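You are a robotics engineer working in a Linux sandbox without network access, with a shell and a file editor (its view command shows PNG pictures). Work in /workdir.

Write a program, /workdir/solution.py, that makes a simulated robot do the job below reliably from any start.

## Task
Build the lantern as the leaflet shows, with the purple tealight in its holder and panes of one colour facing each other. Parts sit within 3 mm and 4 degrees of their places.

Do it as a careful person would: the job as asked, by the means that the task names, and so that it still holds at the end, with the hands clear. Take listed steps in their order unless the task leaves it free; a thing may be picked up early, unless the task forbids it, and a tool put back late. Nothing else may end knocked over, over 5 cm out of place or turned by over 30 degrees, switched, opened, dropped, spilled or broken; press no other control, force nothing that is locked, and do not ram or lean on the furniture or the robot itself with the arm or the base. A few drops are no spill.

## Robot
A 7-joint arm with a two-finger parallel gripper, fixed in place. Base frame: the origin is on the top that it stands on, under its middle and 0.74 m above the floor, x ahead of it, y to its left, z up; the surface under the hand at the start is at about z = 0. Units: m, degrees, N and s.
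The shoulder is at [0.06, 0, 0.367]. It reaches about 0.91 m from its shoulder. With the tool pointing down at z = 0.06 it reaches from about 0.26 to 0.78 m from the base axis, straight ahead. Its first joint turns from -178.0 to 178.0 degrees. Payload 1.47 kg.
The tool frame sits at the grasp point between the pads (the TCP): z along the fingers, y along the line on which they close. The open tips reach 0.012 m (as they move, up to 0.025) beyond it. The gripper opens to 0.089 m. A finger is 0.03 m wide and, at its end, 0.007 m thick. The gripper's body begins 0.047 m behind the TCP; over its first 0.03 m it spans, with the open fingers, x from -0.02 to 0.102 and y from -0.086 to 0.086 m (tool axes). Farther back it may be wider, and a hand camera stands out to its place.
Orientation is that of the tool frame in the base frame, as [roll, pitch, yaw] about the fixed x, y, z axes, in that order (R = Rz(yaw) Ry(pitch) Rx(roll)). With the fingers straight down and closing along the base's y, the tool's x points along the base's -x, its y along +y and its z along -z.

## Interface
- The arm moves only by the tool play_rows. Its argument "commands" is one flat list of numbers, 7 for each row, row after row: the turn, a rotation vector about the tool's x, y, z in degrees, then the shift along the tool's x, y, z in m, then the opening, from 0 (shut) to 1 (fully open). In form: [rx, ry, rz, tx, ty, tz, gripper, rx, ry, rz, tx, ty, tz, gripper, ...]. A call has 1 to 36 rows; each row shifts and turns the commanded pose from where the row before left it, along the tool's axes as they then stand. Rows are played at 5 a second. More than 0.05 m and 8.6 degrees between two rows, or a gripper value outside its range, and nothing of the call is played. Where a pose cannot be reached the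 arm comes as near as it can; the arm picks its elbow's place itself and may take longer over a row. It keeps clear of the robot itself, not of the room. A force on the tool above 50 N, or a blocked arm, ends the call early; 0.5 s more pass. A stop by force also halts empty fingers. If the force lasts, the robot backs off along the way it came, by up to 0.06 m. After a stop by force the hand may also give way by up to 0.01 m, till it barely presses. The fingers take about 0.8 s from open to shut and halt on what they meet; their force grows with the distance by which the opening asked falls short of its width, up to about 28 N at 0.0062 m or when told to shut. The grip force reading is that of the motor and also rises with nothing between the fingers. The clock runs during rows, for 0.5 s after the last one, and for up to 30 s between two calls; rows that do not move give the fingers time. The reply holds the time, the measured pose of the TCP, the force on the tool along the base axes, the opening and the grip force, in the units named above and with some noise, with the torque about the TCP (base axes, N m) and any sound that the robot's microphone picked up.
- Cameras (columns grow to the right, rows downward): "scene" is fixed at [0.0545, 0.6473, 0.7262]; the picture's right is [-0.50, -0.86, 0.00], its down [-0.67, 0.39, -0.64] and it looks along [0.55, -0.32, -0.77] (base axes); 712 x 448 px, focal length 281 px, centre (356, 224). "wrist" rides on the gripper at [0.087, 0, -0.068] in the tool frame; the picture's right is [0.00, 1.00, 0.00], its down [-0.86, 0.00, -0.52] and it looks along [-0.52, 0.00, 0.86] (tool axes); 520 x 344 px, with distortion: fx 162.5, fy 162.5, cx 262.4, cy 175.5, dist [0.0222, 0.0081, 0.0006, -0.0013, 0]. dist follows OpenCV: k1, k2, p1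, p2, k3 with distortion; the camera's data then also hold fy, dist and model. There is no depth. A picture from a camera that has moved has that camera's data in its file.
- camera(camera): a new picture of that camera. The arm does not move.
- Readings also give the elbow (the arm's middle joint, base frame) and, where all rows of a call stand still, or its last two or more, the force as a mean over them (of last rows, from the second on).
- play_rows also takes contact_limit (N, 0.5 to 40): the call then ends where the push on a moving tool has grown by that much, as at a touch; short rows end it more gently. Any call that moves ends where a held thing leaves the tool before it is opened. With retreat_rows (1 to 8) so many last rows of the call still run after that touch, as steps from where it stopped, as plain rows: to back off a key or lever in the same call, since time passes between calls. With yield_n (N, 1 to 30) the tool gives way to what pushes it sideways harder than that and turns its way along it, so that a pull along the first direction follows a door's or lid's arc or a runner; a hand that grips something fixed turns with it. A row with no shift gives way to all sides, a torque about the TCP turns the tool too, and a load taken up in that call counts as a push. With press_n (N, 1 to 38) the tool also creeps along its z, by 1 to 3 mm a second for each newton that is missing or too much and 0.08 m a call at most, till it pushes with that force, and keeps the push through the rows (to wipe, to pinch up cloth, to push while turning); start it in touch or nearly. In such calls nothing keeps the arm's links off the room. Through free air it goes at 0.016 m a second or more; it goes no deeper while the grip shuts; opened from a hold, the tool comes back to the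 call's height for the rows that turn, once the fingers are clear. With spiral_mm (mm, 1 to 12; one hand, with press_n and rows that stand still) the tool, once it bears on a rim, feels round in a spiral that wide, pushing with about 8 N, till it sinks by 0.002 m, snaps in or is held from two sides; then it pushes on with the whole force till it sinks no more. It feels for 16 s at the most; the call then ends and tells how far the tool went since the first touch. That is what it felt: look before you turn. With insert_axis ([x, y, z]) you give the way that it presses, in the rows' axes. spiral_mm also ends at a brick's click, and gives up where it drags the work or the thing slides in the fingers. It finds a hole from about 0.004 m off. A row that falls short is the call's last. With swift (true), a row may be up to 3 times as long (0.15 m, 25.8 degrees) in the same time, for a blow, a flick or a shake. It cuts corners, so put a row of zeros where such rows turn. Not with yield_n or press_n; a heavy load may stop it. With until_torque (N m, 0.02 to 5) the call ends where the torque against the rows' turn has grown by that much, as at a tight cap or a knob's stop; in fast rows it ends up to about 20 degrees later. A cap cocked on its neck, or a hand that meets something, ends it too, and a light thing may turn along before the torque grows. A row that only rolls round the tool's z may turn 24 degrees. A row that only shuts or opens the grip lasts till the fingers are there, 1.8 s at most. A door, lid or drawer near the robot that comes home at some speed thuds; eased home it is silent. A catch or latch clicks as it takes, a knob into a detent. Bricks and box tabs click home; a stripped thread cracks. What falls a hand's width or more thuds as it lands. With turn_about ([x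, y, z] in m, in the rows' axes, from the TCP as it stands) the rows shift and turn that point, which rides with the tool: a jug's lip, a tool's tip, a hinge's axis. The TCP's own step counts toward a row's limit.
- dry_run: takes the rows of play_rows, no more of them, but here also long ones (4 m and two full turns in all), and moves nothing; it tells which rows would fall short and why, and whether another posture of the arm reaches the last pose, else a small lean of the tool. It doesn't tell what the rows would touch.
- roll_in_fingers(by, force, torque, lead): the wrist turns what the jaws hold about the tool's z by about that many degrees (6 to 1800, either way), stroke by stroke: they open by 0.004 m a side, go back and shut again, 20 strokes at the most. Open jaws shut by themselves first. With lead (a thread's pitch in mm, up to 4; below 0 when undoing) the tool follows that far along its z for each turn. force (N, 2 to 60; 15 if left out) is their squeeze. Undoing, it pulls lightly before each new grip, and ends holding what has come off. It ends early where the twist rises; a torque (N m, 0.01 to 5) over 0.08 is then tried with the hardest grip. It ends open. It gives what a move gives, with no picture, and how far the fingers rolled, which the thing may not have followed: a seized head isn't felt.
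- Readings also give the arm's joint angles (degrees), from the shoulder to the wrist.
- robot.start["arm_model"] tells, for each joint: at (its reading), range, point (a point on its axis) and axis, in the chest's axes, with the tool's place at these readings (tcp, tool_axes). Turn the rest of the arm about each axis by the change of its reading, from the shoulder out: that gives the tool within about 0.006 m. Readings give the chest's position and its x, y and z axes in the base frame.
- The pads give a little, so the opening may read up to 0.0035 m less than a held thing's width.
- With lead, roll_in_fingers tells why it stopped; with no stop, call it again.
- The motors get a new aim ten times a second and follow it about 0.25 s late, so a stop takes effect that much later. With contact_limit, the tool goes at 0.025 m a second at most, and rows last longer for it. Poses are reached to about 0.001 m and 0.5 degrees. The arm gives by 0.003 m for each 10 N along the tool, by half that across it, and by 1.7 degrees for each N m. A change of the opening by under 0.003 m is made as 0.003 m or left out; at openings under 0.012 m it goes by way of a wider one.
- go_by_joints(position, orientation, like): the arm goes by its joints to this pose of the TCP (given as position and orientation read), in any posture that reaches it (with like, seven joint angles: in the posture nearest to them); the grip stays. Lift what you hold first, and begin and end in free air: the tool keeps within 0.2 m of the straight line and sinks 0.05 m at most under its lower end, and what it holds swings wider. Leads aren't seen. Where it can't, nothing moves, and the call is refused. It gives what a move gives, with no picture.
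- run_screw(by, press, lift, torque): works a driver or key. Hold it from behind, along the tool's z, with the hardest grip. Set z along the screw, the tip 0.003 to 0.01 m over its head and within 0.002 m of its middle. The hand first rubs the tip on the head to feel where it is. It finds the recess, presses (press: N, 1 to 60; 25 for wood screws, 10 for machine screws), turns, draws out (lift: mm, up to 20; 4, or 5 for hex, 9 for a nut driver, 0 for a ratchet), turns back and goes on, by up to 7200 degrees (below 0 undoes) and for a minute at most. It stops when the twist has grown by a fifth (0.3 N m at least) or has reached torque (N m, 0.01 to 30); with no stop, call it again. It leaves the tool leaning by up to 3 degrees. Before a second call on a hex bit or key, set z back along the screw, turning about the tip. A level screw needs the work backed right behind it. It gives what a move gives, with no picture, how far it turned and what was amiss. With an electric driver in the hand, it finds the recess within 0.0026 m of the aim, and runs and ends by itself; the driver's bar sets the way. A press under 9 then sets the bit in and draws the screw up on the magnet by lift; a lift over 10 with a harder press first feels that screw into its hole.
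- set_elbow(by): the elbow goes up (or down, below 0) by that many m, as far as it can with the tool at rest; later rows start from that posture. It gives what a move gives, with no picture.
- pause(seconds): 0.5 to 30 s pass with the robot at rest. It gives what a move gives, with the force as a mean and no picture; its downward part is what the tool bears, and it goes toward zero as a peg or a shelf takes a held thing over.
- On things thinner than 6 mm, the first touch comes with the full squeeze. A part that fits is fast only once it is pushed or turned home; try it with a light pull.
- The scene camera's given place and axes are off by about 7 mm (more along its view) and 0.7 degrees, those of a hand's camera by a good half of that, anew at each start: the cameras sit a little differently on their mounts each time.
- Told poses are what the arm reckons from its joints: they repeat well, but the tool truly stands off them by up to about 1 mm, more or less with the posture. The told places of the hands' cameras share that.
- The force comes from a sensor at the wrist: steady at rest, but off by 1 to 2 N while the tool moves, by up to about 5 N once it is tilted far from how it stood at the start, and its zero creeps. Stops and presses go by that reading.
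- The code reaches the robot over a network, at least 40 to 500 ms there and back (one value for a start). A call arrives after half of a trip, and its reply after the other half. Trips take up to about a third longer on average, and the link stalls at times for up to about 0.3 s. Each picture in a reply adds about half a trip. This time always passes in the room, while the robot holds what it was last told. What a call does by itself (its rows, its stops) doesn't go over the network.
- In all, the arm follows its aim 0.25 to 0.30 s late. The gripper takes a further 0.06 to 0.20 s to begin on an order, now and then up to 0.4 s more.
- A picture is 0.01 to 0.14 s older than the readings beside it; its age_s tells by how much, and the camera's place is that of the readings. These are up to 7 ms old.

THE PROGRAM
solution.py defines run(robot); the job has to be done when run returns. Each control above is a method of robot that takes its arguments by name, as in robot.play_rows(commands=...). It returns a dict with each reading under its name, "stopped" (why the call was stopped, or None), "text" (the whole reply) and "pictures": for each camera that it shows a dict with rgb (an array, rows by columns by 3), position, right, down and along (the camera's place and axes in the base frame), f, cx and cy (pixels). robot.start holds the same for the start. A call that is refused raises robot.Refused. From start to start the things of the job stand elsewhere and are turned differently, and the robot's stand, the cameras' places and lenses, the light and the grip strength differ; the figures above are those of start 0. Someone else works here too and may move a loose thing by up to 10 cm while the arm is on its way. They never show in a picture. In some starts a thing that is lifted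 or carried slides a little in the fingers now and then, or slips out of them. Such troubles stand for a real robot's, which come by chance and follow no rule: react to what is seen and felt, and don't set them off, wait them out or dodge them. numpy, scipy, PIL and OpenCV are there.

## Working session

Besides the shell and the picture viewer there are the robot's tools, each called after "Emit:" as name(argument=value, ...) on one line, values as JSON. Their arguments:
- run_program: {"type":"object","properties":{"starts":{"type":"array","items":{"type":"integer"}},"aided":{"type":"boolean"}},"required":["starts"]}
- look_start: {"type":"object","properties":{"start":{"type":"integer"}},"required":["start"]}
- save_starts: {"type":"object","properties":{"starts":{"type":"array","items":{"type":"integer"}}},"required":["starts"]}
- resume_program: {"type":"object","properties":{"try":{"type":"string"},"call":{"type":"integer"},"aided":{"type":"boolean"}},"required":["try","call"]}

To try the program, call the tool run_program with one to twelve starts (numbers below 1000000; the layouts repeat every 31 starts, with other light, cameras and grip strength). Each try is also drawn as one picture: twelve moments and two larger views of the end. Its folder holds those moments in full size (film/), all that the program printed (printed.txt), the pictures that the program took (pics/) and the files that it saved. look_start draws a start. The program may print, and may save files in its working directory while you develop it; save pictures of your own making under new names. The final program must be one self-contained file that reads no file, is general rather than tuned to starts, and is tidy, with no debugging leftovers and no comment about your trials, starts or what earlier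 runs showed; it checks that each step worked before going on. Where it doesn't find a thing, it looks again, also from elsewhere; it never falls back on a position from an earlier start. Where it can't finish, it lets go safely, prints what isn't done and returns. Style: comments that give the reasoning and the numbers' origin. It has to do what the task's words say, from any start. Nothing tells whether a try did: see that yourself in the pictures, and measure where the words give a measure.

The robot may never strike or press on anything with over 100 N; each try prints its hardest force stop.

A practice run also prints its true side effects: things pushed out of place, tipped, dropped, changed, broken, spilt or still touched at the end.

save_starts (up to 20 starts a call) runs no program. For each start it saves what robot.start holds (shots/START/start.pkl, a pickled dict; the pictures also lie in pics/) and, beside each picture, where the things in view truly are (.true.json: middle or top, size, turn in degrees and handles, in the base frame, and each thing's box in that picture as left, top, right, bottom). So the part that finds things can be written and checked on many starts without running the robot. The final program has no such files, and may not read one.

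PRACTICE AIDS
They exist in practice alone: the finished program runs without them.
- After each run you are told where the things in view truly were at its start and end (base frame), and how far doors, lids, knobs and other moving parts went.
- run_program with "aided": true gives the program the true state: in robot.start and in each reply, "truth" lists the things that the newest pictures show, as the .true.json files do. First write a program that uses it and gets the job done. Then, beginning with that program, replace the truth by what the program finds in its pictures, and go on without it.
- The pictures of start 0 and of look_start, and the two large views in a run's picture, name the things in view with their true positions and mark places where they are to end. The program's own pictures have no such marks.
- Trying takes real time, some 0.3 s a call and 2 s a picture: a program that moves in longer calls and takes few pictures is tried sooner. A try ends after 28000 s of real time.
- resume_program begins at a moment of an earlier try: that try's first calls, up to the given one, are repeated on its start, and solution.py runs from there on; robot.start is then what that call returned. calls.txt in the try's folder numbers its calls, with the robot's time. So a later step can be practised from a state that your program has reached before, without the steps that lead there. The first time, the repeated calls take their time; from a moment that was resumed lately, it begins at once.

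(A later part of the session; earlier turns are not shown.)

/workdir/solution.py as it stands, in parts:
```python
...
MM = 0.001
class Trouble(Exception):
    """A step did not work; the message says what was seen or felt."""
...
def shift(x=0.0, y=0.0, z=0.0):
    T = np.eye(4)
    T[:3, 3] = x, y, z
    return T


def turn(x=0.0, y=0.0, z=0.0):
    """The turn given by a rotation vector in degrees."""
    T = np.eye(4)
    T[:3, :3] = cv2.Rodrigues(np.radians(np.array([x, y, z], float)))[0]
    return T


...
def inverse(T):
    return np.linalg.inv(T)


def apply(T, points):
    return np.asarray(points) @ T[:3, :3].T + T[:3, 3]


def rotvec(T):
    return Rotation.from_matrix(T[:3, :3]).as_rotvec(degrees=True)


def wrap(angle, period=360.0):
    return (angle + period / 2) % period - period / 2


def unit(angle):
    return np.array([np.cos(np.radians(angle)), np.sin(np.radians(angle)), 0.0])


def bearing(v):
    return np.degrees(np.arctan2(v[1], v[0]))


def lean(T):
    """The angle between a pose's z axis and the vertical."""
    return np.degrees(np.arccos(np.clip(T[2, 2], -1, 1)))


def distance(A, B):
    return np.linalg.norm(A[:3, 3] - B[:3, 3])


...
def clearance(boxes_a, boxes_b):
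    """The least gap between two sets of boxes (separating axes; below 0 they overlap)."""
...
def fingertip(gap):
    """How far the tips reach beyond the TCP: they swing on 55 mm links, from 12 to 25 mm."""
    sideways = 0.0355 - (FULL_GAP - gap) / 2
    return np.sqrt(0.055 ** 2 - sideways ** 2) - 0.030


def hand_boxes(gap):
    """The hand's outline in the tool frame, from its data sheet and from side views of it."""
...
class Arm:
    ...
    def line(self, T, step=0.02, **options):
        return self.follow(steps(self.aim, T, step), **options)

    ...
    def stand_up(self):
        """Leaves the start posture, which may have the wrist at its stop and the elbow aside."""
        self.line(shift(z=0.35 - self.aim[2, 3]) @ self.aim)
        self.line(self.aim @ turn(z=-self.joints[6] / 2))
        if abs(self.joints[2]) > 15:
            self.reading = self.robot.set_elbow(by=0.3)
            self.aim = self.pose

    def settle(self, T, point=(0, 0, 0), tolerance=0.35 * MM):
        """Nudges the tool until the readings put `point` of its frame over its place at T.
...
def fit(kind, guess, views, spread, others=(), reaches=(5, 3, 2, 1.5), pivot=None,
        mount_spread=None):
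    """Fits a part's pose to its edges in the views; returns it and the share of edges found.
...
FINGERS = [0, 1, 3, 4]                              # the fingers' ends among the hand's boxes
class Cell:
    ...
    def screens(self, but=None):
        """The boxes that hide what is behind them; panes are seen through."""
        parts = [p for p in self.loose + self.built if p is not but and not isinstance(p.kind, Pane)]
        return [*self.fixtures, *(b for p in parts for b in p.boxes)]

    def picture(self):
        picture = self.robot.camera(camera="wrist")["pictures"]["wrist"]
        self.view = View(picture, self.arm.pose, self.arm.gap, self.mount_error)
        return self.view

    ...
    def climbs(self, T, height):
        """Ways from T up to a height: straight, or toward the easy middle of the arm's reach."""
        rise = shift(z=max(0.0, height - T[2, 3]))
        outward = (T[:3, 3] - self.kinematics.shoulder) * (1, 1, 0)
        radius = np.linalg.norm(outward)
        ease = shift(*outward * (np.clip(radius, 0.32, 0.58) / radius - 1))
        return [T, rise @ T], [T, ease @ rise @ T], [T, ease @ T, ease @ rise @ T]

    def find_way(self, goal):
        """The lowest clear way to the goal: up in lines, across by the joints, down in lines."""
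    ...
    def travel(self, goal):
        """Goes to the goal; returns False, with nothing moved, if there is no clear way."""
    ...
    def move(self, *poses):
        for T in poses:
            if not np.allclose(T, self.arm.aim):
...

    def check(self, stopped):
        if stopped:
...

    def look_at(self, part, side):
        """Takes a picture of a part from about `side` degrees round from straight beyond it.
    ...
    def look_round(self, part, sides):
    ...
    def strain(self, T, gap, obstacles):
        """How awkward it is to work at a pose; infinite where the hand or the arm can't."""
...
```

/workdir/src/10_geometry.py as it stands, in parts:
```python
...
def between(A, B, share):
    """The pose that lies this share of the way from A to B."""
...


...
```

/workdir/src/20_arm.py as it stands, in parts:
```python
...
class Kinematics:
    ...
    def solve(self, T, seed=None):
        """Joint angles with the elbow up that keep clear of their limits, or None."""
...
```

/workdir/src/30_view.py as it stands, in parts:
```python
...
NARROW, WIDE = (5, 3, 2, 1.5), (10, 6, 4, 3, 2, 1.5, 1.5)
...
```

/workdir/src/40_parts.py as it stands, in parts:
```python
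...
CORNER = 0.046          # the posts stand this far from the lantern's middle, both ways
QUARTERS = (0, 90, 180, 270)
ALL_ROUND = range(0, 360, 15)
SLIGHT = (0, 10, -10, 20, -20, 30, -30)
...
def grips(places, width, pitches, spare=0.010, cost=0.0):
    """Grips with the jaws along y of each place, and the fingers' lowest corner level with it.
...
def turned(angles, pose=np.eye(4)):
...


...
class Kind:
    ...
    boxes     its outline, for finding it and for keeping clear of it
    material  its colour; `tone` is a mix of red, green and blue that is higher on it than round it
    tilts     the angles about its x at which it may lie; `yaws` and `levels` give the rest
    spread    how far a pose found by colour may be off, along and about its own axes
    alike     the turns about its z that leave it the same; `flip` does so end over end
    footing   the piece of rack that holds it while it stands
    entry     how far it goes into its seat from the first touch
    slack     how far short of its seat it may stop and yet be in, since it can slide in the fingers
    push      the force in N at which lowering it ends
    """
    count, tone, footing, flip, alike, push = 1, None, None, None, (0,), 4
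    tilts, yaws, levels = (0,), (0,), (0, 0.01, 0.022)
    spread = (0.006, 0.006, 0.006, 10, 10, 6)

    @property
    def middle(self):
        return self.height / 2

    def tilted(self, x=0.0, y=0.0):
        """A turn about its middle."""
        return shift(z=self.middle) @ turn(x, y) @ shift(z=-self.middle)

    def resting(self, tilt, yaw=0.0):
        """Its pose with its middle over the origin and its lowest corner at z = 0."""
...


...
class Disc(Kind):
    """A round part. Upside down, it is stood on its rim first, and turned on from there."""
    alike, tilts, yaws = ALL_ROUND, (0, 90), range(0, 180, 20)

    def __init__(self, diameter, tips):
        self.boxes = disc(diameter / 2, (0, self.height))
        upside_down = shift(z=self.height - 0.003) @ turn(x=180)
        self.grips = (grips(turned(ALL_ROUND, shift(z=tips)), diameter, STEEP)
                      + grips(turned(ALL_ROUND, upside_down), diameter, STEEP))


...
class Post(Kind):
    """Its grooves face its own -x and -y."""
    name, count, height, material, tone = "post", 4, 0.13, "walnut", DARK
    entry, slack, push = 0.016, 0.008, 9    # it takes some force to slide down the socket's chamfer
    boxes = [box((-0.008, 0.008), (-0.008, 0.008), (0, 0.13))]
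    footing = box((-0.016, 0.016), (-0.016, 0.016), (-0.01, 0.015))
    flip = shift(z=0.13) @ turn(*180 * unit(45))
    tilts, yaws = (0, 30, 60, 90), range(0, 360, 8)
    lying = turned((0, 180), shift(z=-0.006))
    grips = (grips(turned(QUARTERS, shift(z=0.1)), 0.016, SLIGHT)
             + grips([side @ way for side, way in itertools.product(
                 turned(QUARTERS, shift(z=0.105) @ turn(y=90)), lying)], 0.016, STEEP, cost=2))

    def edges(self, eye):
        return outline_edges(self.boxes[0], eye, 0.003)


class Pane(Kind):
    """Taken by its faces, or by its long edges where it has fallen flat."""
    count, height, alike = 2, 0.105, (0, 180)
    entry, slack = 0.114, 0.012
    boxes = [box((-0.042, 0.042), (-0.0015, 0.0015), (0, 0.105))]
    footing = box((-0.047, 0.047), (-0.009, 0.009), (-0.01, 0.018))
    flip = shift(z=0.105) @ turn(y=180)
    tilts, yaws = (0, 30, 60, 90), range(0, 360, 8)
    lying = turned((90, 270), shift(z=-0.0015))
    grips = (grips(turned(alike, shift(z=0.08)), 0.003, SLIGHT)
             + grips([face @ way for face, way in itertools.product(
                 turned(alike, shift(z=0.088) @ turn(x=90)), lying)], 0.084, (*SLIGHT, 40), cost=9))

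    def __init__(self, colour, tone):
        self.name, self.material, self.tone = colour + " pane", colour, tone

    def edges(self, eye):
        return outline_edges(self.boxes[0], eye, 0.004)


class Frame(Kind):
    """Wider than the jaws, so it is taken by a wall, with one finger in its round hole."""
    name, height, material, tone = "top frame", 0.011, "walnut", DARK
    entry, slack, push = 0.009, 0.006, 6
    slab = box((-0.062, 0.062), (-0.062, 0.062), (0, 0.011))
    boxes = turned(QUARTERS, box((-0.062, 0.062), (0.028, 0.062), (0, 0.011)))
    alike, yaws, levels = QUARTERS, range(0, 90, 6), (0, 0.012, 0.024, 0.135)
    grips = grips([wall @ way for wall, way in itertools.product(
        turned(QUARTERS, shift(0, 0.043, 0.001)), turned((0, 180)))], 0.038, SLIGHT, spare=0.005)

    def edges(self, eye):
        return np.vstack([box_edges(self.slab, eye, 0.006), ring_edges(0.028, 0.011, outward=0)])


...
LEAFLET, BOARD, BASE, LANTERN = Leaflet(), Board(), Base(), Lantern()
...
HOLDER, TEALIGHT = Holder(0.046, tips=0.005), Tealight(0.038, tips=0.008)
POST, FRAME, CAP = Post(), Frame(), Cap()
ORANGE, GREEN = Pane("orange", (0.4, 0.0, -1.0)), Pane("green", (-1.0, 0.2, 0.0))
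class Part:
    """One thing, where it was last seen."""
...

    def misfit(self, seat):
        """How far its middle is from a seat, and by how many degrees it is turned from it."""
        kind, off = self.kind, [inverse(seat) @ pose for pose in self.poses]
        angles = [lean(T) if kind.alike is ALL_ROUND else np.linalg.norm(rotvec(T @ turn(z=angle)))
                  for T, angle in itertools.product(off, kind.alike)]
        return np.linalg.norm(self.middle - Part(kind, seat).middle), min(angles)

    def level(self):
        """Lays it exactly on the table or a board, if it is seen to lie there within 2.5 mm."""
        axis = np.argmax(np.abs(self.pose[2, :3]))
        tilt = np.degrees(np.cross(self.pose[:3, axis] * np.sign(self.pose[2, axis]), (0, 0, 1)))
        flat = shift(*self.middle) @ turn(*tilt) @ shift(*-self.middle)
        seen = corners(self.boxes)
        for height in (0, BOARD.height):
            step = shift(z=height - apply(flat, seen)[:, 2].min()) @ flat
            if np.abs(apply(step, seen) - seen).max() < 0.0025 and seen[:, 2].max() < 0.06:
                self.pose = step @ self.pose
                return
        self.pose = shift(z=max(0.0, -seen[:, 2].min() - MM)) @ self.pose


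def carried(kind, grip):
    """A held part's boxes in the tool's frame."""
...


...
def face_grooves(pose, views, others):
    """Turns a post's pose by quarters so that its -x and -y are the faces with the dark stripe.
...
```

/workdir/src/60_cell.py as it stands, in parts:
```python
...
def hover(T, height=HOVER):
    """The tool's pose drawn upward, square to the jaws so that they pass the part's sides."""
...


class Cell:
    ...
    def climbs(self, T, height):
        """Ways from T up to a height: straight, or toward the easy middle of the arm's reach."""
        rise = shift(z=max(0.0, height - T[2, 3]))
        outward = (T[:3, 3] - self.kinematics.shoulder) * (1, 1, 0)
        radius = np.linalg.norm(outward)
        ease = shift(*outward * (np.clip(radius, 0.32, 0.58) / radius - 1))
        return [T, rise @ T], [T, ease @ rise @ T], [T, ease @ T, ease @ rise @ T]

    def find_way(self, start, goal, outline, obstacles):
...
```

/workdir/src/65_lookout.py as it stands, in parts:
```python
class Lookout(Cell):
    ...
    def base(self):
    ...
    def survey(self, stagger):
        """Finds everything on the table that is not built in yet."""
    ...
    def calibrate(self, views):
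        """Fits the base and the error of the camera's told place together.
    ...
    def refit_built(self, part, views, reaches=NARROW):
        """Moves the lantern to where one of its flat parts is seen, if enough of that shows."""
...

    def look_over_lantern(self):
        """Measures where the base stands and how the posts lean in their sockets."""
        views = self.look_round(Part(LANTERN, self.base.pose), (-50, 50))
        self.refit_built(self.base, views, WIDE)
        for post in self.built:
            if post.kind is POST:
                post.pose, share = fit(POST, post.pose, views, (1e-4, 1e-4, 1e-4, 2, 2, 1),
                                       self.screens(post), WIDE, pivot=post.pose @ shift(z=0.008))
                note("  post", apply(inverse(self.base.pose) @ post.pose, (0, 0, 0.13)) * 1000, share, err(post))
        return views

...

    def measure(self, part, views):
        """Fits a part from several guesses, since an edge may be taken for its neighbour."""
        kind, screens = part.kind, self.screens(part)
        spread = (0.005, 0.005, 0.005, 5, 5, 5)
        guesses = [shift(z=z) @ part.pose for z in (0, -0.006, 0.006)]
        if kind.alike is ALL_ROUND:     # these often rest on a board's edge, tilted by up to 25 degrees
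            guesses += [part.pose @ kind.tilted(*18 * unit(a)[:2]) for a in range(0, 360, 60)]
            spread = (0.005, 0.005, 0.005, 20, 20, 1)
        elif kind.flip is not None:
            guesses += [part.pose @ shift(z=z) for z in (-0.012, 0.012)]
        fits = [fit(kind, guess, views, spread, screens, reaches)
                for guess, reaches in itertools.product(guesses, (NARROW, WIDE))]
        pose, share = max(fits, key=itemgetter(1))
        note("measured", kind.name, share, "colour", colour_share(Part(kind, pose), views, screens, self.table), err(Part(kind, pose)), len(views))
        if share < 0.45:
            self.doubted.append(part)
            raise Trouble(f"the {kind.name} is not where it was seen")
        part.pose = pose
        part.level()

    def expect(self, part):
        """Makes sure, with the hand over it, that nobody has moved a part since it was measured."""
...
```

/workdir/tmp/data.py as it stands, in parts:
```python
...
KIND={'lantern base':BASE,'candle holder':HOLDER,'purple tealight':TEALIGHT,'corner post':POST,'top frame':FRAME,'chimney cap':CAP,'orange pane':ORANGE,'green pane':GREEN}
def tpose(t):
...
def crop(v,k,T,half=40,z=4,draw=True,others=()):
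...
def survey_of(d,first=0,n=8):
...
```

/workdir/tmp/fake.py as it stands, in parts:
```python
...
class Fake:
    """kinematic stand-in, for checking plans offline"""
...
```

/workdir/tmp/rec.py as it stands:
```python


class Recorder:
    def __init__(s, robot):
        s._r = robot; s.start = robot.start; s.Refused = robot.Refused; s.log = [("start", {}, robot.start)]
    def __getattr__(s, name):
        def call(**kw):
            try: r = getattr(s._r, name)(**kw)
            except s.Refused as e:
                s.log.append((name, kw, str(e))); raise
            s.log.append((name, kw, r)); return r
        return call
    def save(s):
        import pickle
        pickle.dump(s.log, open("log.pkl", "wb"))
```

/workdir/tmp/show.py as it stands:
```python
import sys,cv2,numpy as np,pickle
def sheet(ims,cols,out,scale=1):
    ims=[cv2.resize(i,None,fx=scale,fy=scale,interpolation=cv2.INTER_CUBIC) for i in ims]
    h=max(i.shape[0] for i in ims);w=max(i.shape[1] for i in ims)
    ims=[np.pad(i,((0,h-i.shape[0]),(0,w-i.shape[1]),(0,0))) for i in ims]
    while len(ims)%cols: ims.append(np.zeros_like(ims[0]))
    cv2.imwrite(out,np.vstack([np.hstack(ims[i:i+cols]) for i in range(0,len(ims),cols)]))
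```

```bash
cd /workdir && python - <<'E'
p='src/40_parts.py';s=open(p).read()
old=s[s.index('    def misfit(self, seat):'):s.index('    def level(self):')]
new='''    def misfit(self, seat):
        """How far its foot is from a seat, how many degrees it is off, and its pose that way up."""
        pose = min(self.poses, key=lambda pose: distance(pose, seat))
        off = inverse(seat) @ pose
        angle = min(np.linalg.norm(rotvec(off @ turn(z=angle))) for angle in self.kind.alike)
        return distance(pose, seat), lean(off) if self.kind.alike is ALL_ROUND else angle, pose

'''
s=s.replace(old,new)
s=s.replace('''    push      the force in N at which lowering it ends
    """
''','''    push      the force in N at which lowering it ends
    lift      how far it is raised before it is carried off
    drops     the heights over its seat from which it may be let go
    """
    lift, drops = 0.035, (0.0,)
''')
s=s.replace('''    entry, slack = 0.114, 0.012
''','''    entry, slack = 0.114, 0.012
    drops = 0.0, 0.035, 0.05, 0.065     # held by its edges, it has to slide the last of its way
''')
s=s.replace('''    entry, slack, push = 0.009, 0.006, 6
''','''    entry, slack, push = 0.009, 0.006, 6
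    lift = 0.022        # it may lie partly under the pedestal's plate
''')
open(p,'w').write(s)

p='src/65_lookout.py';s=open(p).read()
old=s[s.index('    def look_over_lantern(self):'):s.index('    def measure(self, part, views):')]
new='''    def measure_lantern(self, views=None):
        """Measures where the base stands and how the posts lean in their sockets."""
        views = views or self.look_round(Part(LANTERN, self.base.pose), (-50, 50))
        self.refit_built(self.base, views, WIDE)
        for post in self.built:
            if post.kind is POST:
                post.pose, share = fit(POST, post.pose, views, (1e-4, 1e-4, 1e-4, 2, 2, 1),
                                       self.screens(post), WIDE, pivot=post.pose @ shift(z=0.008))
                note("  post", apply(inverse(self.base.pose) @ post.pose, (0, 0, 0.13)) * 1000, share, err(post))

    def inspect(self, part):
        """Measures a loose part's pose from close by, and returns the views."""
        kind = part.kind
        views = self.look_round(part, (-120, 0, 120) if kind.alike is ALL_ROUND else (-60, 60))
        self.measure(part, views)
        if kind is not POST:
            return views
        for side in (None, 0, 180, 120, -120):
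            if side is not None:
                views += filter(None, [self.look_at(part, side)])
            part.pose, clear = face_grooves(part.pose, views, self.screens(part))
            note("  grooves", clear, err(part))
            if clear > 0.07:
                return views
        raise Trouble("a post's grooves could not be made out")

'''
s=s.replace(old,new)
open(p,'w').write(s)
E
cat > src/70_plan.py <<'E'
# --------------------------------------------------------------------------
# Choosing how to take a part and put it down
# --------------------------------------------------------------------------

# The part's pose now, the grip on it, its pose when put down, and the height it is let go at.
Plan = namedtuple("Plan", "pose grip target drop")


def over(target, grip, entry):
    """The tool's pose with the part 25 mm over the mouth of its seat."""
    return shift(z=entry + 0.025) @ target @ grip.pose


class Planner(Lookout):

    def __init__(self, robot):
        super().__init__(robot)
        self.missed = []        # the tool's poses at grips that have failed

    def ways_to_take(self, part, obstacles):
        options = []
        for pose, grip in itertools.product(part.poses, part.kind.grips):
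            T = pose @ grip.pose
            if T[2, 2] < -0.4:
                misses = sum(distance(T, other) < 0.02 and abs(T[:3, 1] @ other[:3, 1]) > 0.9
                             for other in self.missed)
                # With the jaws level, both fingers reach equally far down the part's sides.
                cost = grip.cost + 6 * abs(T[2, 1]) + 4 * misses + self.strain(T, grip, obstacles)
                options.append((cost, pose, grip))
        return sorted((option for option in options if option[0] < np.inf), key=by_cost)

    def plans(self, part, targets, obstacles):
        """Plans that bring a part to one of the target poses, the easiest first."""
        kind, options, strains = part.kind, [], {}
        for cost, pose, grip in self.ways_to_take(part, obstacles):
            if len(options) > 20 and cost > min(options, key=by_cost)[0] + 2:
                break
            for target, angle, drop in itertools.product(targets, kind.alike, kind.drops):
                target = target @ turn(z=angle)
                T = shift(z=drop + 0.002) @ target @ grip.pose
                key = (*(T * 1e4).round().flat, grip.width)
                if key not in strains:
                    strains[key] = self.strain(T, grip, obstacles)
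                if strains[key] < np.inf:
                    options.append((cost + strains[key] + 100 * drop, Plan(pose, grip, target, drop)))
        note("  plans", len(options), *[option[0] for option in sorted(options, key=by_cost)[:1]])
        return [plan for _, plan in sorted(options, key=by_cost)]

    def has_way(self, part, plan, entry):
        """Whether the hand can get to the part, and from there with it to the target."""
        kind, grip, T = part.kind, plan.grip, plan.pose @ plan.grip.pose
        loaded = np.array([*hand_boxes(grip.width), *carried(kind, grip)])
        return (self.find_way(self.arm.aim, hover(T), hand_boxes(grip.opening), self.obstacles())
                and self.find_way(hover(T, kind.lift), over(plan.target, grip, entry), loaded,
                                  self.obstacles(part)))

    def plan_to_seat(self, part, seats):
        plans = self.plans(part, seats, self.obstacles(part))
        # Neighbours in the list are much alike, so the later tries skip ever more of them.
        tries = [plans[n * n] for n in range(12) if n * n < len(plans)]
        return next((plan for plan in tries if self.has_way(part, plan, part.kind.entry)), None)

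    def plan_regrip(self, part, seats):
        """A plan that sets the part down on the bare table so that it can be taken another way."""
        kind, obstacles = part.kind, self.obstacles(part)
        reach = np.linalg.norm((self.spots - self.kinematics.shoulder)[:, :2], axis=1)
        order = np.argsort(4 * abs(reach - 0.45) + np.linalg.norm(self.spots - part.middle, axis=1))
        for spot, tilt in itertools.product(self.spots[order[:9:3]], kind.stands):
            targets = [shift(*spot) @ kind.resting(tilt, yaw) for yaw in range(0, 360, 45)]
            tried = []
            for plan in self.plans(part, targets, obstacles):
                if len(tried) < 8 and not any(np.allclose(plan.target, T) for T in tried):
                    tried.append(plan.target)
                    if self.has_way(part, plan, 0) and self.plans(Part(kind, plan.target), seats, obstacles):
                        return plan
        raise Trouble(f"there is no way to bring the {kind.name} to its place")


E
cat > src/80_job.py <<'E'
# --------------------------------------------------------------------------
# The job
# --------------------------------------------------------------------------

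SETBACKS = 12       # after so many, the job is given up
# Where to feel for a seat, in mm along and across the jaws' faces. The jaws centre a part
# between them, so it is less sure along them.
FEELING = [(0, 0), (1.5, 0), (-1.5, 0), (0, 1.5), (0, -1.5), (3, 0), (-3, 0), (1.5, 1.5), (-1.5, -1.5),
           (1.5, -1.5), (-1.5, 1.5), (4.5, 0), (-4.5, 0), (0, 3), (0, -3)]


def leaflet_steps():
    """Each kind of part in the leaflet's order, with its places in the base's frame."""
    sockets = turned(QUARTERS, shift(CORNER, CORNER, 0.010))
    sides = turned(QUARTERS, shift(0, CORNER, 0.026))
    return {HOLDER: [shift(z=0.022)], TEALIGHT: [shift(z=0.028)], POST: sockets, ORANGE: sides[::2],
            GREEN: sides[1::2], FRAME: [shift(z=0.131)], CAP: [shift(z=0.1355)]}


class Job(Planner):

    def __init__(self, robot):
        super().__init__(robot)
        self.places = leaflet_steps()       # those that are still open
        self.taken_from = None
        self.stuck = 0                      # setbacks since a part last went in

    def holding(self):
        """The pads give by up to 3.5 mm; shut on nothing, the jaws read under 1 mm."""
        return self.arm.gap > max(0.0012, self.grip.width - 0.005)

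    def feel(self, T, step, force):
        """Goes to T in short rows, unless something is touched first; returns whether it was."""
        stopped = self.arm.line(T, step, contact_limit=force)
        if self.held and not self.holding():
            raise Trouble(f"the {self.held.kind.name} has slipped out of the fingers")
        return bool(stopped)

    def reach(self, T, gap, name):
        """Brings the fingers, that far open, to T."""
        self.arm.grip(gap)
        if not self.travel(T):
            raise Trouble(f"there is no clear way to the {name}")

    def pick(self, part, plan):
        arm, kind, grip = self.arm, part.kind, plan.grip
        T = plan.pose @ grip.pose
        note("pick", kind.name, "tool lean", 180 - lean(T), "in part", 180 - lean(grip.pose), "at target", 180 - lean(plan.target @ grip.pose), "drop", plan.drop)
        self.reach(hover(T), grip.opening, kind.name)
        self.expect(part)
        self.missed.append(T)
        self.grip = grip
        if self.feel(T, 0.003, 6):
            raise Trouble(f"the fingers met something beside the {kind.name}")
        arm.settle(T)
        off = inverse(T) @ arm.pose
        if clearance(T @ hand_boxes(grip.width)[FINGERS], self.obstacles(part)) < MM and lean(plan.pose) > 80:
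            # For a flat pane, feel what it lies on; the tips come forward as they close.
            self.feel(shift(z=-0.006) @ T, 0.0005, 3)
            self.move(shift(z=fingertip(grip.width) - fingertip(grip.opening) + 0.0002) @ arm.aim)
        arm.grip(0)
        note("  gripped", arm.gap * 1000, off[:3, 3] * 1000, rotvec(off), arm.reading["force"])
        if not self.holding() or arm.gap > grip.width + 0.003:
            raise Trouble(f"the jaws did not close on the {kind.name} as they should")
        self.missed.pop()
        self.loose.remove(part)
        self.held, self.taken_from = part, plan.pose
        # The jaws have centred the part; along their faces it lies as the tool's pose tells.
        self.grip = grip._replace(pose=grip.pose @ shift(off[0, 3], 0, off[2, 3]) @ turn(y=rotvec(off)[1]))
        self.check(arm.line(hover(arm.aim, kind.lift), step=0.004))

    def carry(self, T):
        if not self.holding():
            raise Trouble(f"the {self.held.kind.name} has slipped out of the fingers")
        if not self.travel(T):
            raise Trouble(f"there is no clear way for the {self.held.kind.name}")

    def insert(self, mouth, seat, slack, press=0.008):
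        """Lowers the held part from its pose at `mouth` to that at `seat`, feeling for the way in.

        It is aimed `press` deeper, so that it stops by touch.
        """
        arm, kind, grip = self.arm, self.held.kind, self.grip.pose
        jaws = bearing((mouth @ grip)[:3, 1])
        for along, across in FEELING:
            aside = shift(*MM * (along * unit(jaws + 90) + across * unit(jaws)))
            above, entered, near, end = (shift(z=z) @ aside @ T @ grip for z, T in (
                (0.008, mouth), (-0.005, mouth), (0.008, seat), (-press, seat)))
            touched = self.feel(above, 0.003, 5)
            if not touched:
                arm.settle(above, point=inverse(grip)[:3, 3])
            for T, step, force in ((entered, 0.001, kind.push), (near, 0.003, 9), (end, 0.001, kind.push)):
                if not touched and T[2, 3] < arm.aim[2, 3]:
                    touched = self.feel(T, step, force)
            height = (arm.pose @ inverse(grip) - seat)[2, 3]
            note("  try", along, across, touched, "height", height * 1000, arm.reading["force"])
            if press and not touched:
                raise Trouble(f"the {kind.name} found nothing to rest on")
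            if height < slack:
                return
            self.move(shift(z=max(0.004, above[2, 3] - arm.aim[2, 3])) @ arm.aim)
        raise Trouble(f"the {kind.name} does not go in")

    def let_go(self, pose=None):
        """Opens the jaws and draws them off the part, which is then taken to lie at `pose`."""
        if pose is not None:
            self.held.pose = pose
            self.loose.append(self.held)
        grip, self.held, self.grip = self.grip, None, None
        self.arm.grip(grip.opening)
        self.move(hover(self.arm.aim))

    def way_in(self, kind, seat):
        """A part's poses at its seat's mouth and in its seat, on the parts as they now stand."""
        mouth = seat.copy()
        if kind in (TEALIGHT, CAP):
            mouth[:2, 3] = self.built[-1].pose[:2, 3]
            seat = mouth
        elif kind is FRAME or isinstance(kind, Pane):
            posts = [inverse(seat) @ part.pose for part in self.built if part.kind is POST]
            posts = [T for T in posts if kind is FRAME or abs(T[1, 3]) < 0.02]
            feet, tops = (np.array([apply(T, (0, 0, z)) for T in posts]) @ (1, 1j, 0)
                          for z in (0, POST.height))
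            note("  tops", (tops - feet).real * 1000, (tops - feet).imag * 1000)
            middle = tops.mean()
            spin = np.angle(np.vdot(feet, tops - middle), deg=True)
            mouth = seat @ shift(middle.real, middle.imag) @ turn(z=spin)
        return shift(z=kind.entry) @ mouth, seat

    def place(self, plan):
        kind, place = self.held.kind, inverse(self.base.pose) @ plan.target
        self.carry(over(plan.target, self.grip, kind.entry))
        # The frame hides the base from a hand that holds the cap.
        self.refit_built(self.built[-1] if kind is CAP else self.base, [self.picture()])
        mouth, seat = self.way_in(kind, self.base.pose @ place)
        self.insert(mouth, shift(z=plan.drop) @ seat, kind.slack, press=0 if plan.drop else 0.008)
        self.let_go(seat)

    def set_down(self, target):
        self.carry(hover(target @ self.grip.pose, self.held.kind.lift))
        self.insert(shift(z=0.014) @ target, target, slack=0.009)      # a rack is 15 mm deep
        self.let_go(target)

    def straighten_posts(self):
        """Posts lean by up to 3 degrees in their sockets; a light pinch at the top rights them."""
        for _ in range(2):
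            pinched = False
            for post in [part for part in self.built if part.kind is POST]:
                corner = np.sign((inverse(self.base.pose) @ post.pose)[:2, 3])
                top = self.base.pose @ shift(*corner * CORNER, 0.010 + POST.height)
                off = apply(inverse(top) @ post.pose, (0, 0, POST.height))[:2]
                for axis in np.flatnonzero(np.abs(off) > 0.0015):
                    # The top 6 mm, to stay over the panes.
                    places = turned((90 - 90 * axis, 270 - 90 * axis), shift(z=-0.006))
                    obstacles = self.obstacles(post)
                    cost, grip = min(((grip.cost + self.strain(top @ grip.pose, grip, obstacles), grip)
                                      for grip in grips(places, 0.016, SLIGHT)), key=by_cost)
                    note("pinch", off * 1000, axis, cost)
                    if cost < np.inf:
                        self.pinch(top @ grip.pose, grip)
                        pinched = True
            if not pinched:
                return
            self.measure_lantern()

    def pinch(self, T, grip):
        self.reach(hover(T, 0.025), grip.opening, "posts")
        self.grip = grip
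        if not self.feel(T, 0.002, 5):
            self.arm.settle(T)
            self.arm.grip(grip.width + 0.0005)
        self.let_go()

    def adopt(self, part):
        """Counts a part as built in, if it has been measured to sit in one of its open places."""
        places = self.places[part.kind]
        for index, place in enumerate(places):
            off, angle, pose = part.misfit(self.base.pose @ place)
            note("  misfit", off * 1000, angle) if off < 0.02 else None
            if off < 0.003 and angle < 4:
                del places[index]
                part.pose = pose
                self.loose.remove(part)
                self.built.append(part)
                self.stuck = 0
                return True
        return False

    def build_in(self, kind):
        """Brings one part of a kind to its place, and sees that it sits there."""
        # The nearest first, since it may lie on the lantern; another if that keeps failing.
        parts = sorted((part for part in self.loose if part.kind is kind),
                       key=lambda part: np.linalg.norm(part.middle - self.base.middle))
        part = parts[self.stuck // 3 % len(parts)]
        if kind is FRAME or isinstance(kind, Pane):
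            self.straighten_posts()
        seats = [self.base.pose @ place for place in self.places[kind]]
        for _ in range(3):
            self.inspect(part)
            if self.adopt(part):
                return
            plan = self.plan_to_seat(part, seats)
            if plan:
                break
            regrip = self.plan_regrip(part, seats)
            self.pick(part, regrip)
            self.set_down(regrip.target)
        else:
            raise Trouble(f"the {kind.name} can't be turned the right way")
        self.pick(part, plan)
        self.place(plan)
        self.measure_lantern(self.inspect(part))
        if not self.adopt(part):
            raise Trouble(f"the {kind.name} does not sit in its place")

    def free_hand(self):
        """Puts back what is still held, or else lowers it onto what is below, and opens the jaws."""
        if self.held and self.holding():
            try:
                self.set_down(self.taken_from)
            except Trouble as trouble:
                print(f"Could not put it back: {trouble}.")
                if self.held and self.holding():
                    self.feel(shift(z=-self.arm.aim[2, 3]) @ self.arm.aim, 0.002, 4)
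        if self.grip:
            self.let_go()

    def build(self):
        """After any setback the hand is freed and the table looked over anew, from other places."""
        for setback in range(SETBACKS):
            try:
                self.free_hand() if setback else self.arm.stand_up()
                self.survey(stagger=(0, 12, -12)[setback % 3])
                if len(self.built) > 1:
                    self.measure_lantern()
                elif self.calibrate(self.look_round(self.base, (-135, -45, 45, 135))) < 0.5:
                    raise Trouble("the base is not where it was seen")
                for kind, places in self.places.items():
                    while places:
                        self.build_in(kind)
                return
            except (Trouble, self.robot.Refused) as trouble:
                print(f"Setback: {trouble}.")
                note("SETBACK", trouble)
                self.stuck += 1

    def withdraw(self):
        try:
            self.free_hand()
            self.travel(self.climbs(self.arm.aim, 0.32)[1][-1])
        except (Trouble, self.robot.Refused) as trouble:
            print(f"Could not withdraw: {trouble}.")


def run(robot):
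    job = Job(robot)
    job.build()
    job.withdraw()
    left = [f"{len(places)} {kind.name}" for kind, places in job.places.items() if places]
    print(f"Not done; still to go in: {', '.join(left)}." if left else "The lantern is built.")
E
python - <<'E'
p='/workdir/src/40_parts.py';s=open(p).read()
s=s.replace('''    drops     the heights over its seat from which it may be let go
    """
    lift, drops = 0.035, (0.0,)
''','''    drops     the heights over its seat from which it may be let go
    stands    the tilts at which it may be set down to be gripped anew
    """
    lift, drops, stands = 0.035, (0.0,), (0,)
''')
s=s.replace('''    alike, tilts, yaws = ALL_ROUND, (0, 90), range(0, 180, 20)
''','''    alike, tilts, stands, yaws = ALL_ROUND, (0, 90), (0, 90), range(0, 180, 20)
''')
s=s.replace('''    flip = shift(z=0.13) @ turn(*180 * unit(45))
''','''    flip, stands = shift(z=0.13) @ turn(*180 * unit(45)), (0, 90)
''')
s=s.replace('''    flip = shift(z=0.105) @ turn(y=180)
''','''    flip, stands = shift(z=0.105) @ turn(y=180), (90,)
''')
open(p,'w').write(s)
E
cat > tmp/aid.py <<'E'

NOTES=[]
def note(*a):
    f=lambda v: ('%.2f'%v if isinstance(v,float) else '['+' '.join('%.1f'%x for x in np.ravel(v))+']' if isinstance(v,(np.ndarray,list)) else str(v))
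    NOTES.append('%d '%(len(REC.log)-1)+' '.join(f(v) for v in a))
KINDS={'lantern base':BASE,'candle holder':HOLDER,'purple tealight':TEALIGHT,'corner post':POST,'top frame':FRAME,'chimney cap':CAP,'orange pane':ORANGE,'green pane':GREEN}
def err(part):
    """estimate less the truth, from the newest pictures that show the part"""
    best=None;n=0
    for name,kw,r in REC.log[::-1]:
        if name!='camera': continue
        n+=1
        for t in r.get('truth',[]):
            if KINDS.get(t['name']) is part.kind and t.get('size'):
                d=(part.middle-t['centre'])*1000
                if best is None or np.linalg.norm(d)<np.linalg.norm(best[0])-1: best=d,t
        if n>=8 or (best and np.linalg.norm(best[0])<20): break
    if not best: return '<L%.0f>'%lean(part.pose)
    d,t=best
    return '<%.0f %.0f %.0f L%.0f/%d%s>'%(*d,lean(part.pose),t['tilt'],' y%.0f'%wrap(bearing(part.pose[:3,0])-t['yaw'],360 if part.kind is POST else 90) if part.kind.alike is not ALL_ROUND and lean(part.pose)<20 else '')
_run=run
def run(robot):
    global REC
    import traceback,time
    REC=Recorder(robot)
    try: _run(REC)
    except Exception as e:
        note(traceback.format_exc()[-900:]);print(NOTES[-1])
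    finally:
        note('cpu',time.process_time());REC.save();open('notes.txt','w').write('\n'.join(NOTES)+'\n')
E
cat > mk.sh <<'E'
#!/bin/sh
cd /workdir && cat src/*.py tmp/rec.py "$@" tmp/aid.py > solution.py && python -c "import solution"
E
chmod +x mk.sh; ./mk.sh
cat > tmp/t2.py <<'E'
from fake import *
import data,time
data.note=lambda *a: None
G=Job.build.__globals__;G['note']=lambda *a: print('   ',*a);G['err']=lambda p:''
def setup(d):
    vs,tr,st,e=survey_of(d);j=Job(Fake(st));j.arm.stand_up();j.clutter=LOW
    for t in tr:
        if t['name'] in KIND: (j.built if 'base' in t['name'] else j.loose).append(Part(KIND[t['name']],tpose(t)))
        if t['name']=='lantern leaflet': j.fixed.append(Part(LEAFLET,shift(*t['centre'][:2])@turn(z=t['yaw'])@shift(y=-0.0265)))
        if t['name'] in('pane board','post board'): j.fixed.append(Part(BOARD,shift(*t['centre'][:2])@turn(z=t['yaw'])))
    j.racks=[b for p in j.loose for b in p.footing]
    return j
if __name__=='__main__':
  j=setup(sys.argv[1])
  for kind,places in j.places.items():
    while places:
        p=min([p for p in j.loose if p.kind is kind],key=lambda p:np.linalg.norm(p.middle-j.base.middle))
        t=time.time();plan=j.plan_to_seat(p,[j.base.pose@q for q in places]);print(kind.name,round(time.time()-t,1),plan and round(180-lean(plan.grip.pose)))
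        p.pose=plan.target;j.adopt(p)
E
python tmp/t2.py runs/017_start33 | grep -v misfit | paste - -
```

```text
      plans 2373 2.400952237159796	holder 0.7 0
      plans 18 9.662410359018562	tealight 0.9 NoneTraceback (most recent call last):
  File "/workdir/tmp/t2.py", line 19, in <module>
    p.pose=plan.target;j.adopt(p)
           ^^^^^^^^^^^
AttributeError: 'NoneType' object has no attribute 'target'
```

```bash
cd /workdir && cat > tmp/t3.py <<'E'
from t2 import *
j=setup('runs/017_start33')
p=[p for p in j.loose if p.kind is TEALIGHT][0]
ob=j.obstacles(p)
print(p.middle, [ (q.kind.name,(q.middle*1000).round()) for q in j.parts() if np.linalg.norm((q.middle-p.middle)[:2])<0.25])
for c,pose,g in j.ways_to_take(p,ob):
    T=pose@g.pose;h=hand_boxes(g.opening)
    print(round(c,1),T[:3,2],T[:3,0],[round(clearance(hover(T,z)@h,j.obstacles())*1000) for z in np.arange(0,.3,.03)],[j.kinematics.solve(hover(T,z)) is not None for z in (.1,.2,.3)],bool(j.find_way(j.arm.aim,hover(T),h,j.obstacles())))
    L=np.array([*hand_boxes(g.width),*carried(p.kind,g)]);print('    ',[round(clearance(hover(T,z)@L,ob)*1000) for z in np.arange(0.035,.3,.03)])
E
python tmp/t3.py
```

```text
[ 0.52 -0.43  0.01] [('board', array([ 540., -295.,    4.])), ('post', array([ 621., -387.,   76.])), ('post', array([ 567., -387.,   76.])), ('post', array([ 513., -387.,   76.])), ('post', array([ 459., -387.,   76.])), ('holder', array([ 517., -221.,   16.])), ('tealight', array([ 520., -434.,   14.])), ('cap', array([ 664., -273.,   28.]))]
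8.0 [-0.09  0.33 -0.94] [ 0.26 -0.9  -0.34] [2, 8, 8, 8, 12, 30, 30, 30, 30, 30] [True, False, False] True
     [12, 12, 13, 14, 20, 30, 30, 30, 30]
```

```bash
cd /workdir && python - <<'E'
p='src/60_cell.py';s=open(p).read()
s=s.replace('''        return [T, rise @ T], [T, ease @ rise @ T], [T, ease @ T, ease @ rise @ T]
''','''        top = ease @ rise @ T
        return ([T, rise @ T], [T, top], [T, ease @ T, top],
                *([T, between(T, rise @ T, share), top] for share in (0.4, 0.7)))
''')
open(p,'w').write(s)
E
for s in 12 31 32 33 36 37 38 42; do echo -n "$s: "; python tmp/t2.py runs/017_start$s 2>&1 | grep -v misfit | awk '/plans/{printf "%.1f ",$3; next}{printf "%s %ss p%s; ",substr($1,1,4),$(NF-1),$NF}END{print ""}'; done
```

```text
12: 2.4 hold 0.8s p0; 0.0 teal 0.2s pNone; Trac calls plast):; File ins p<module>; p.po     p.pose=plan.target;j.adopt(p)s pp.pose=plan.target;j.adopt(p); ^^^^            ^^^^^^^^^^^s p^^^^^^^^^^^; Attr attributes p'target'; 
31: 3.9 hold 0.9s p10; 2.8 teal 0.7s p0; 0.4 post 0.2s p0; 0.3 post 0.2s p0; 1.3 post 0.2s p0; 2.8 post 0.3s p10; 2.1 oran 0.3s p0; 2.1 oran 0.2s p0; 2.1 gree 0.3s p0; 1.2 gree 0.2s p0; 1.4 top 0.2s p10; 0.0 cap 0.7s p0; 
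32: 4.5 hold 0.7s p0; 4.8 teal 0.6s p20; 0.3 post 0.2s p0; 0.3 post 0.2s p0; 1.7 post 0.3s p0; 3.0 post 0.3s p10; 2.1 oran 0.2s p0; 2.1 oran 0.2s p0; 2.0 gree 0.2s p0; 1.1 gree 0.2s p0; 2.9 top 0.2s p20; 0.0 cap 0.7s p0; 
33: 2.4 hold 0.7s p0; 9.7 teal 0.3s p20; 0.3 post 0.2s p0; 0.3 post 0.2s p0; 1.2 post 0.2s p0; 1.9 post 0.2s p0; 2.2 oran 0.2s p0; 2.2 oran 0.2s p0; 2.0 gree 0.2s p0; 1.1 gree 0.2s p0; 0.3 top 0.2s p0; 0.0 cap 0.7s p0; 
36: 3.4 hold 0.8s p10; 6.4 teal 0.4s p30; 1.1 post 0.2s p0; 0.8 post 0.3s p0; 1.9 post 0.3s p10; 4.1 post 0.4s p20; 2.3 oran 0.3s p0; 6.5 oran 0.2s p30; 2.6 gree 0.3s p0; 2.0 gree 0.2s p10; 0.8 top 0.2s p0; 1.0 cap 0.7s p10; 
37: 5.2 hold 0.8s p0; 3.7 teal 0.6s p0; 0.3 post 0.2s p0; 0.3 post 0.2s p0; 0.7 post 0.2s p0; 1.6 post 0.2s p0; 2.0 oran 0.2s p0; 2.0 oran 0.2s p0; 2.3 gree 0.2s p0; 1.4 gree 0.2s p0; 6.7 top 0.5s pNone; Trac calls plast):; File ins p<module>; p.po     p.pose=plan.target;j.adopt(p)s pp.pose=plan.target;j.adopt(p); ^^^^            ^^^^^^^^^^^s p^^^^^^^^^^^; Attr attributes p'target'; 
38: 2.4 hold 0.7s p0; 2.5 teal 0.7s p0; 0.2 post 0.2s p0; 0.2 post 0.2s p0; 1.1 post 0.2s p0; 2.8 post 0.2s p10; 2.3 oran 0.2s p0; 2.3 oran 0.2s p0; 2.0 gree 0.2s p0; 1.0 gree 0.2s p0; 1.3 top 0.2s p10; 1.0 cap 0.8s p10; 
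42: 2.4 hold 0.8s p0; 4.4 teal 0.7s p0; 0.4 post 0.2s p0; 0.9 post 0.2s p0; 2.6 post 0.3s p10; 5.7 post 0.4s p30; 3.4 oran 0.2s p0; 2.2 oran 0.2s p0; 2.0 gree 0.2s p0; 1.1 gree 0.2s p0; 1.3 top 0.2s p10; 1.0 cap 0.9s p10; 
```

```bash
cd /workdir && cat > tmp/t3.py <<'E'
from t2 import *
def probe(d,kind):
    j=setup(d)
    p=[p for p in j.loose if p.kind is kind][0]
    ob=j.obstacles(p)
    print(p.middle, bearing(p.pose[:3,0]),[ (q.kind.name,(q.middle*1000).round()) for q in j.parts() if np.linalg.norm((q.middle-p.middle)[:2])<0.25])
    for c,pose,g in j.ways_to_take(p,ob)[:3]:
        T=pose@g.pose;h=hand_boxes(g.opening)
        print(round(c,1),T[:3,3],T[:3,2],T[:3,0],[round(clearance(hover(T,z)@h,j.obstacles())*1000) for z in np.arange(0,.3,.03)],[j.kinematics.solve(hover(T,z)) is not None for z in (.1,.2,.3)],bool(j.find_way(j.arm.aim,hover(T),h,j.obstacles())))
        L=np.array([*hand_boxes(g.width),*carried(p.kind,g)]);print('    ',[round(clearance(hover(T,z)@L,ob)*1000) for z in np.arange(kind.lift,.3,.03)])
    return j,p,ob
j,p,ob=probe('runs/017_start12',TEALIGHT)
best=[]
for g in p.kind.grips[:240]:
    T=p.pose@g.pose;h=T@hand_boxes(g.opening)
    best.append((round(min(clearance(h[FINGERS],ob),clearance(np.delete(h,FINGERS,0),ob)-.004)*1000),round(clearance(h[FINGERS],ob)*1000),round(bearing(T[:3,0])),round(180-lean(T)),j.kinematics.solve(T) is not None))
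print(sorted(best)[::-1][:20])
probe('runs/017_start37',FRAME)
E
python tmp/t3.py; grep -h -A0 tealight runs/017_start12/printed.txt | head -3
```

```text
[0.78 0.16 0.01] -138.0 [('board', array([637., 216.,   4.])), ('post', array([759., 210.,  76.])), ('post', array([721., 171.,  76.])), ('post', array([684., 132.,  76.])), ('post', array([646.,  94.,  76.])), ('holder', array([555., 232.,  16.])), ('tealight', array([776., 161.,  14.])), ('cap', array([678., 261.,  32.]))]
[(8, 8, -48, 30, False), (6, 6, -33, 30, False), (5, 5, -48, 20, False), (4, 4, -63, 30, False), (2, 3, 162, 40, False), (2, 2, -18, 30, False), (2, 2, -33, 20, False), (1, 1, 177, 50, False), (0, 0, 177, 40, False), (0, 0, -63, 20, False), (0, 0, -78, 30, False), (-1, 11, 132, 40, False), (-1, -1, -18, 20, False), (-1, -1, -168, 60, False), (-3, 8, 147, 40, False), (-3, -3, -168, 50, False), (-4, 8, 132, 0, False), (-4, 8, -48, 0, False), (-4, 6, 147, 0, False), (-4, 6, -33, 0, False)]
[ 0.15 -0.14  0.02] -134.0 [('board', array([ 191., -177.,    4.])), ('orange pane', array([ 300., -168.,   62.])), ('green pane', array([ 225., -245.,   62.])), ('orange pane', array([ 262., -206.,   62.])), ('green pane', array([ 187., -284.,   62.])), ('top frame', array([ 154., -140.,   22.]))]
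```

```bash
cd /workdir && cat > tmp/v1.py <<'E'
from data import *
ims=[]
for d,n,ks in (('017_start12','tealight',(1,2,3)),('017_start37','frame',(1,6,7))):
    vs,tr,st,err=survey_of('/workdir/runs/'+d);t=[t for t in tr if n in t['name']][0];print(t)
    ims+=[crop(vs[k],KIND[t['name']],tpose(t),80,3,False) for k in ks]
sheet(ims,3,'/workdir/tmp/a.png')
E
python tmp/v1.py
```

```text
{'name': 'purple tealight', 'centre': [0.776, 0.161, 0.014], 'size': [0.038, 0.038, 0.015], 'yaw': -138.0, 'tilt': 21, 'foot_top_z': [-0.001, 0.028]}
{'name': 'top frame', 'centre': [0.154, -0.14, 0.022], 'size': [0.124, 0.124, 0.011], 'yaw': -134.0, 'tilt': 0, 'foot_top_z': [0.016, 0.027]}
```

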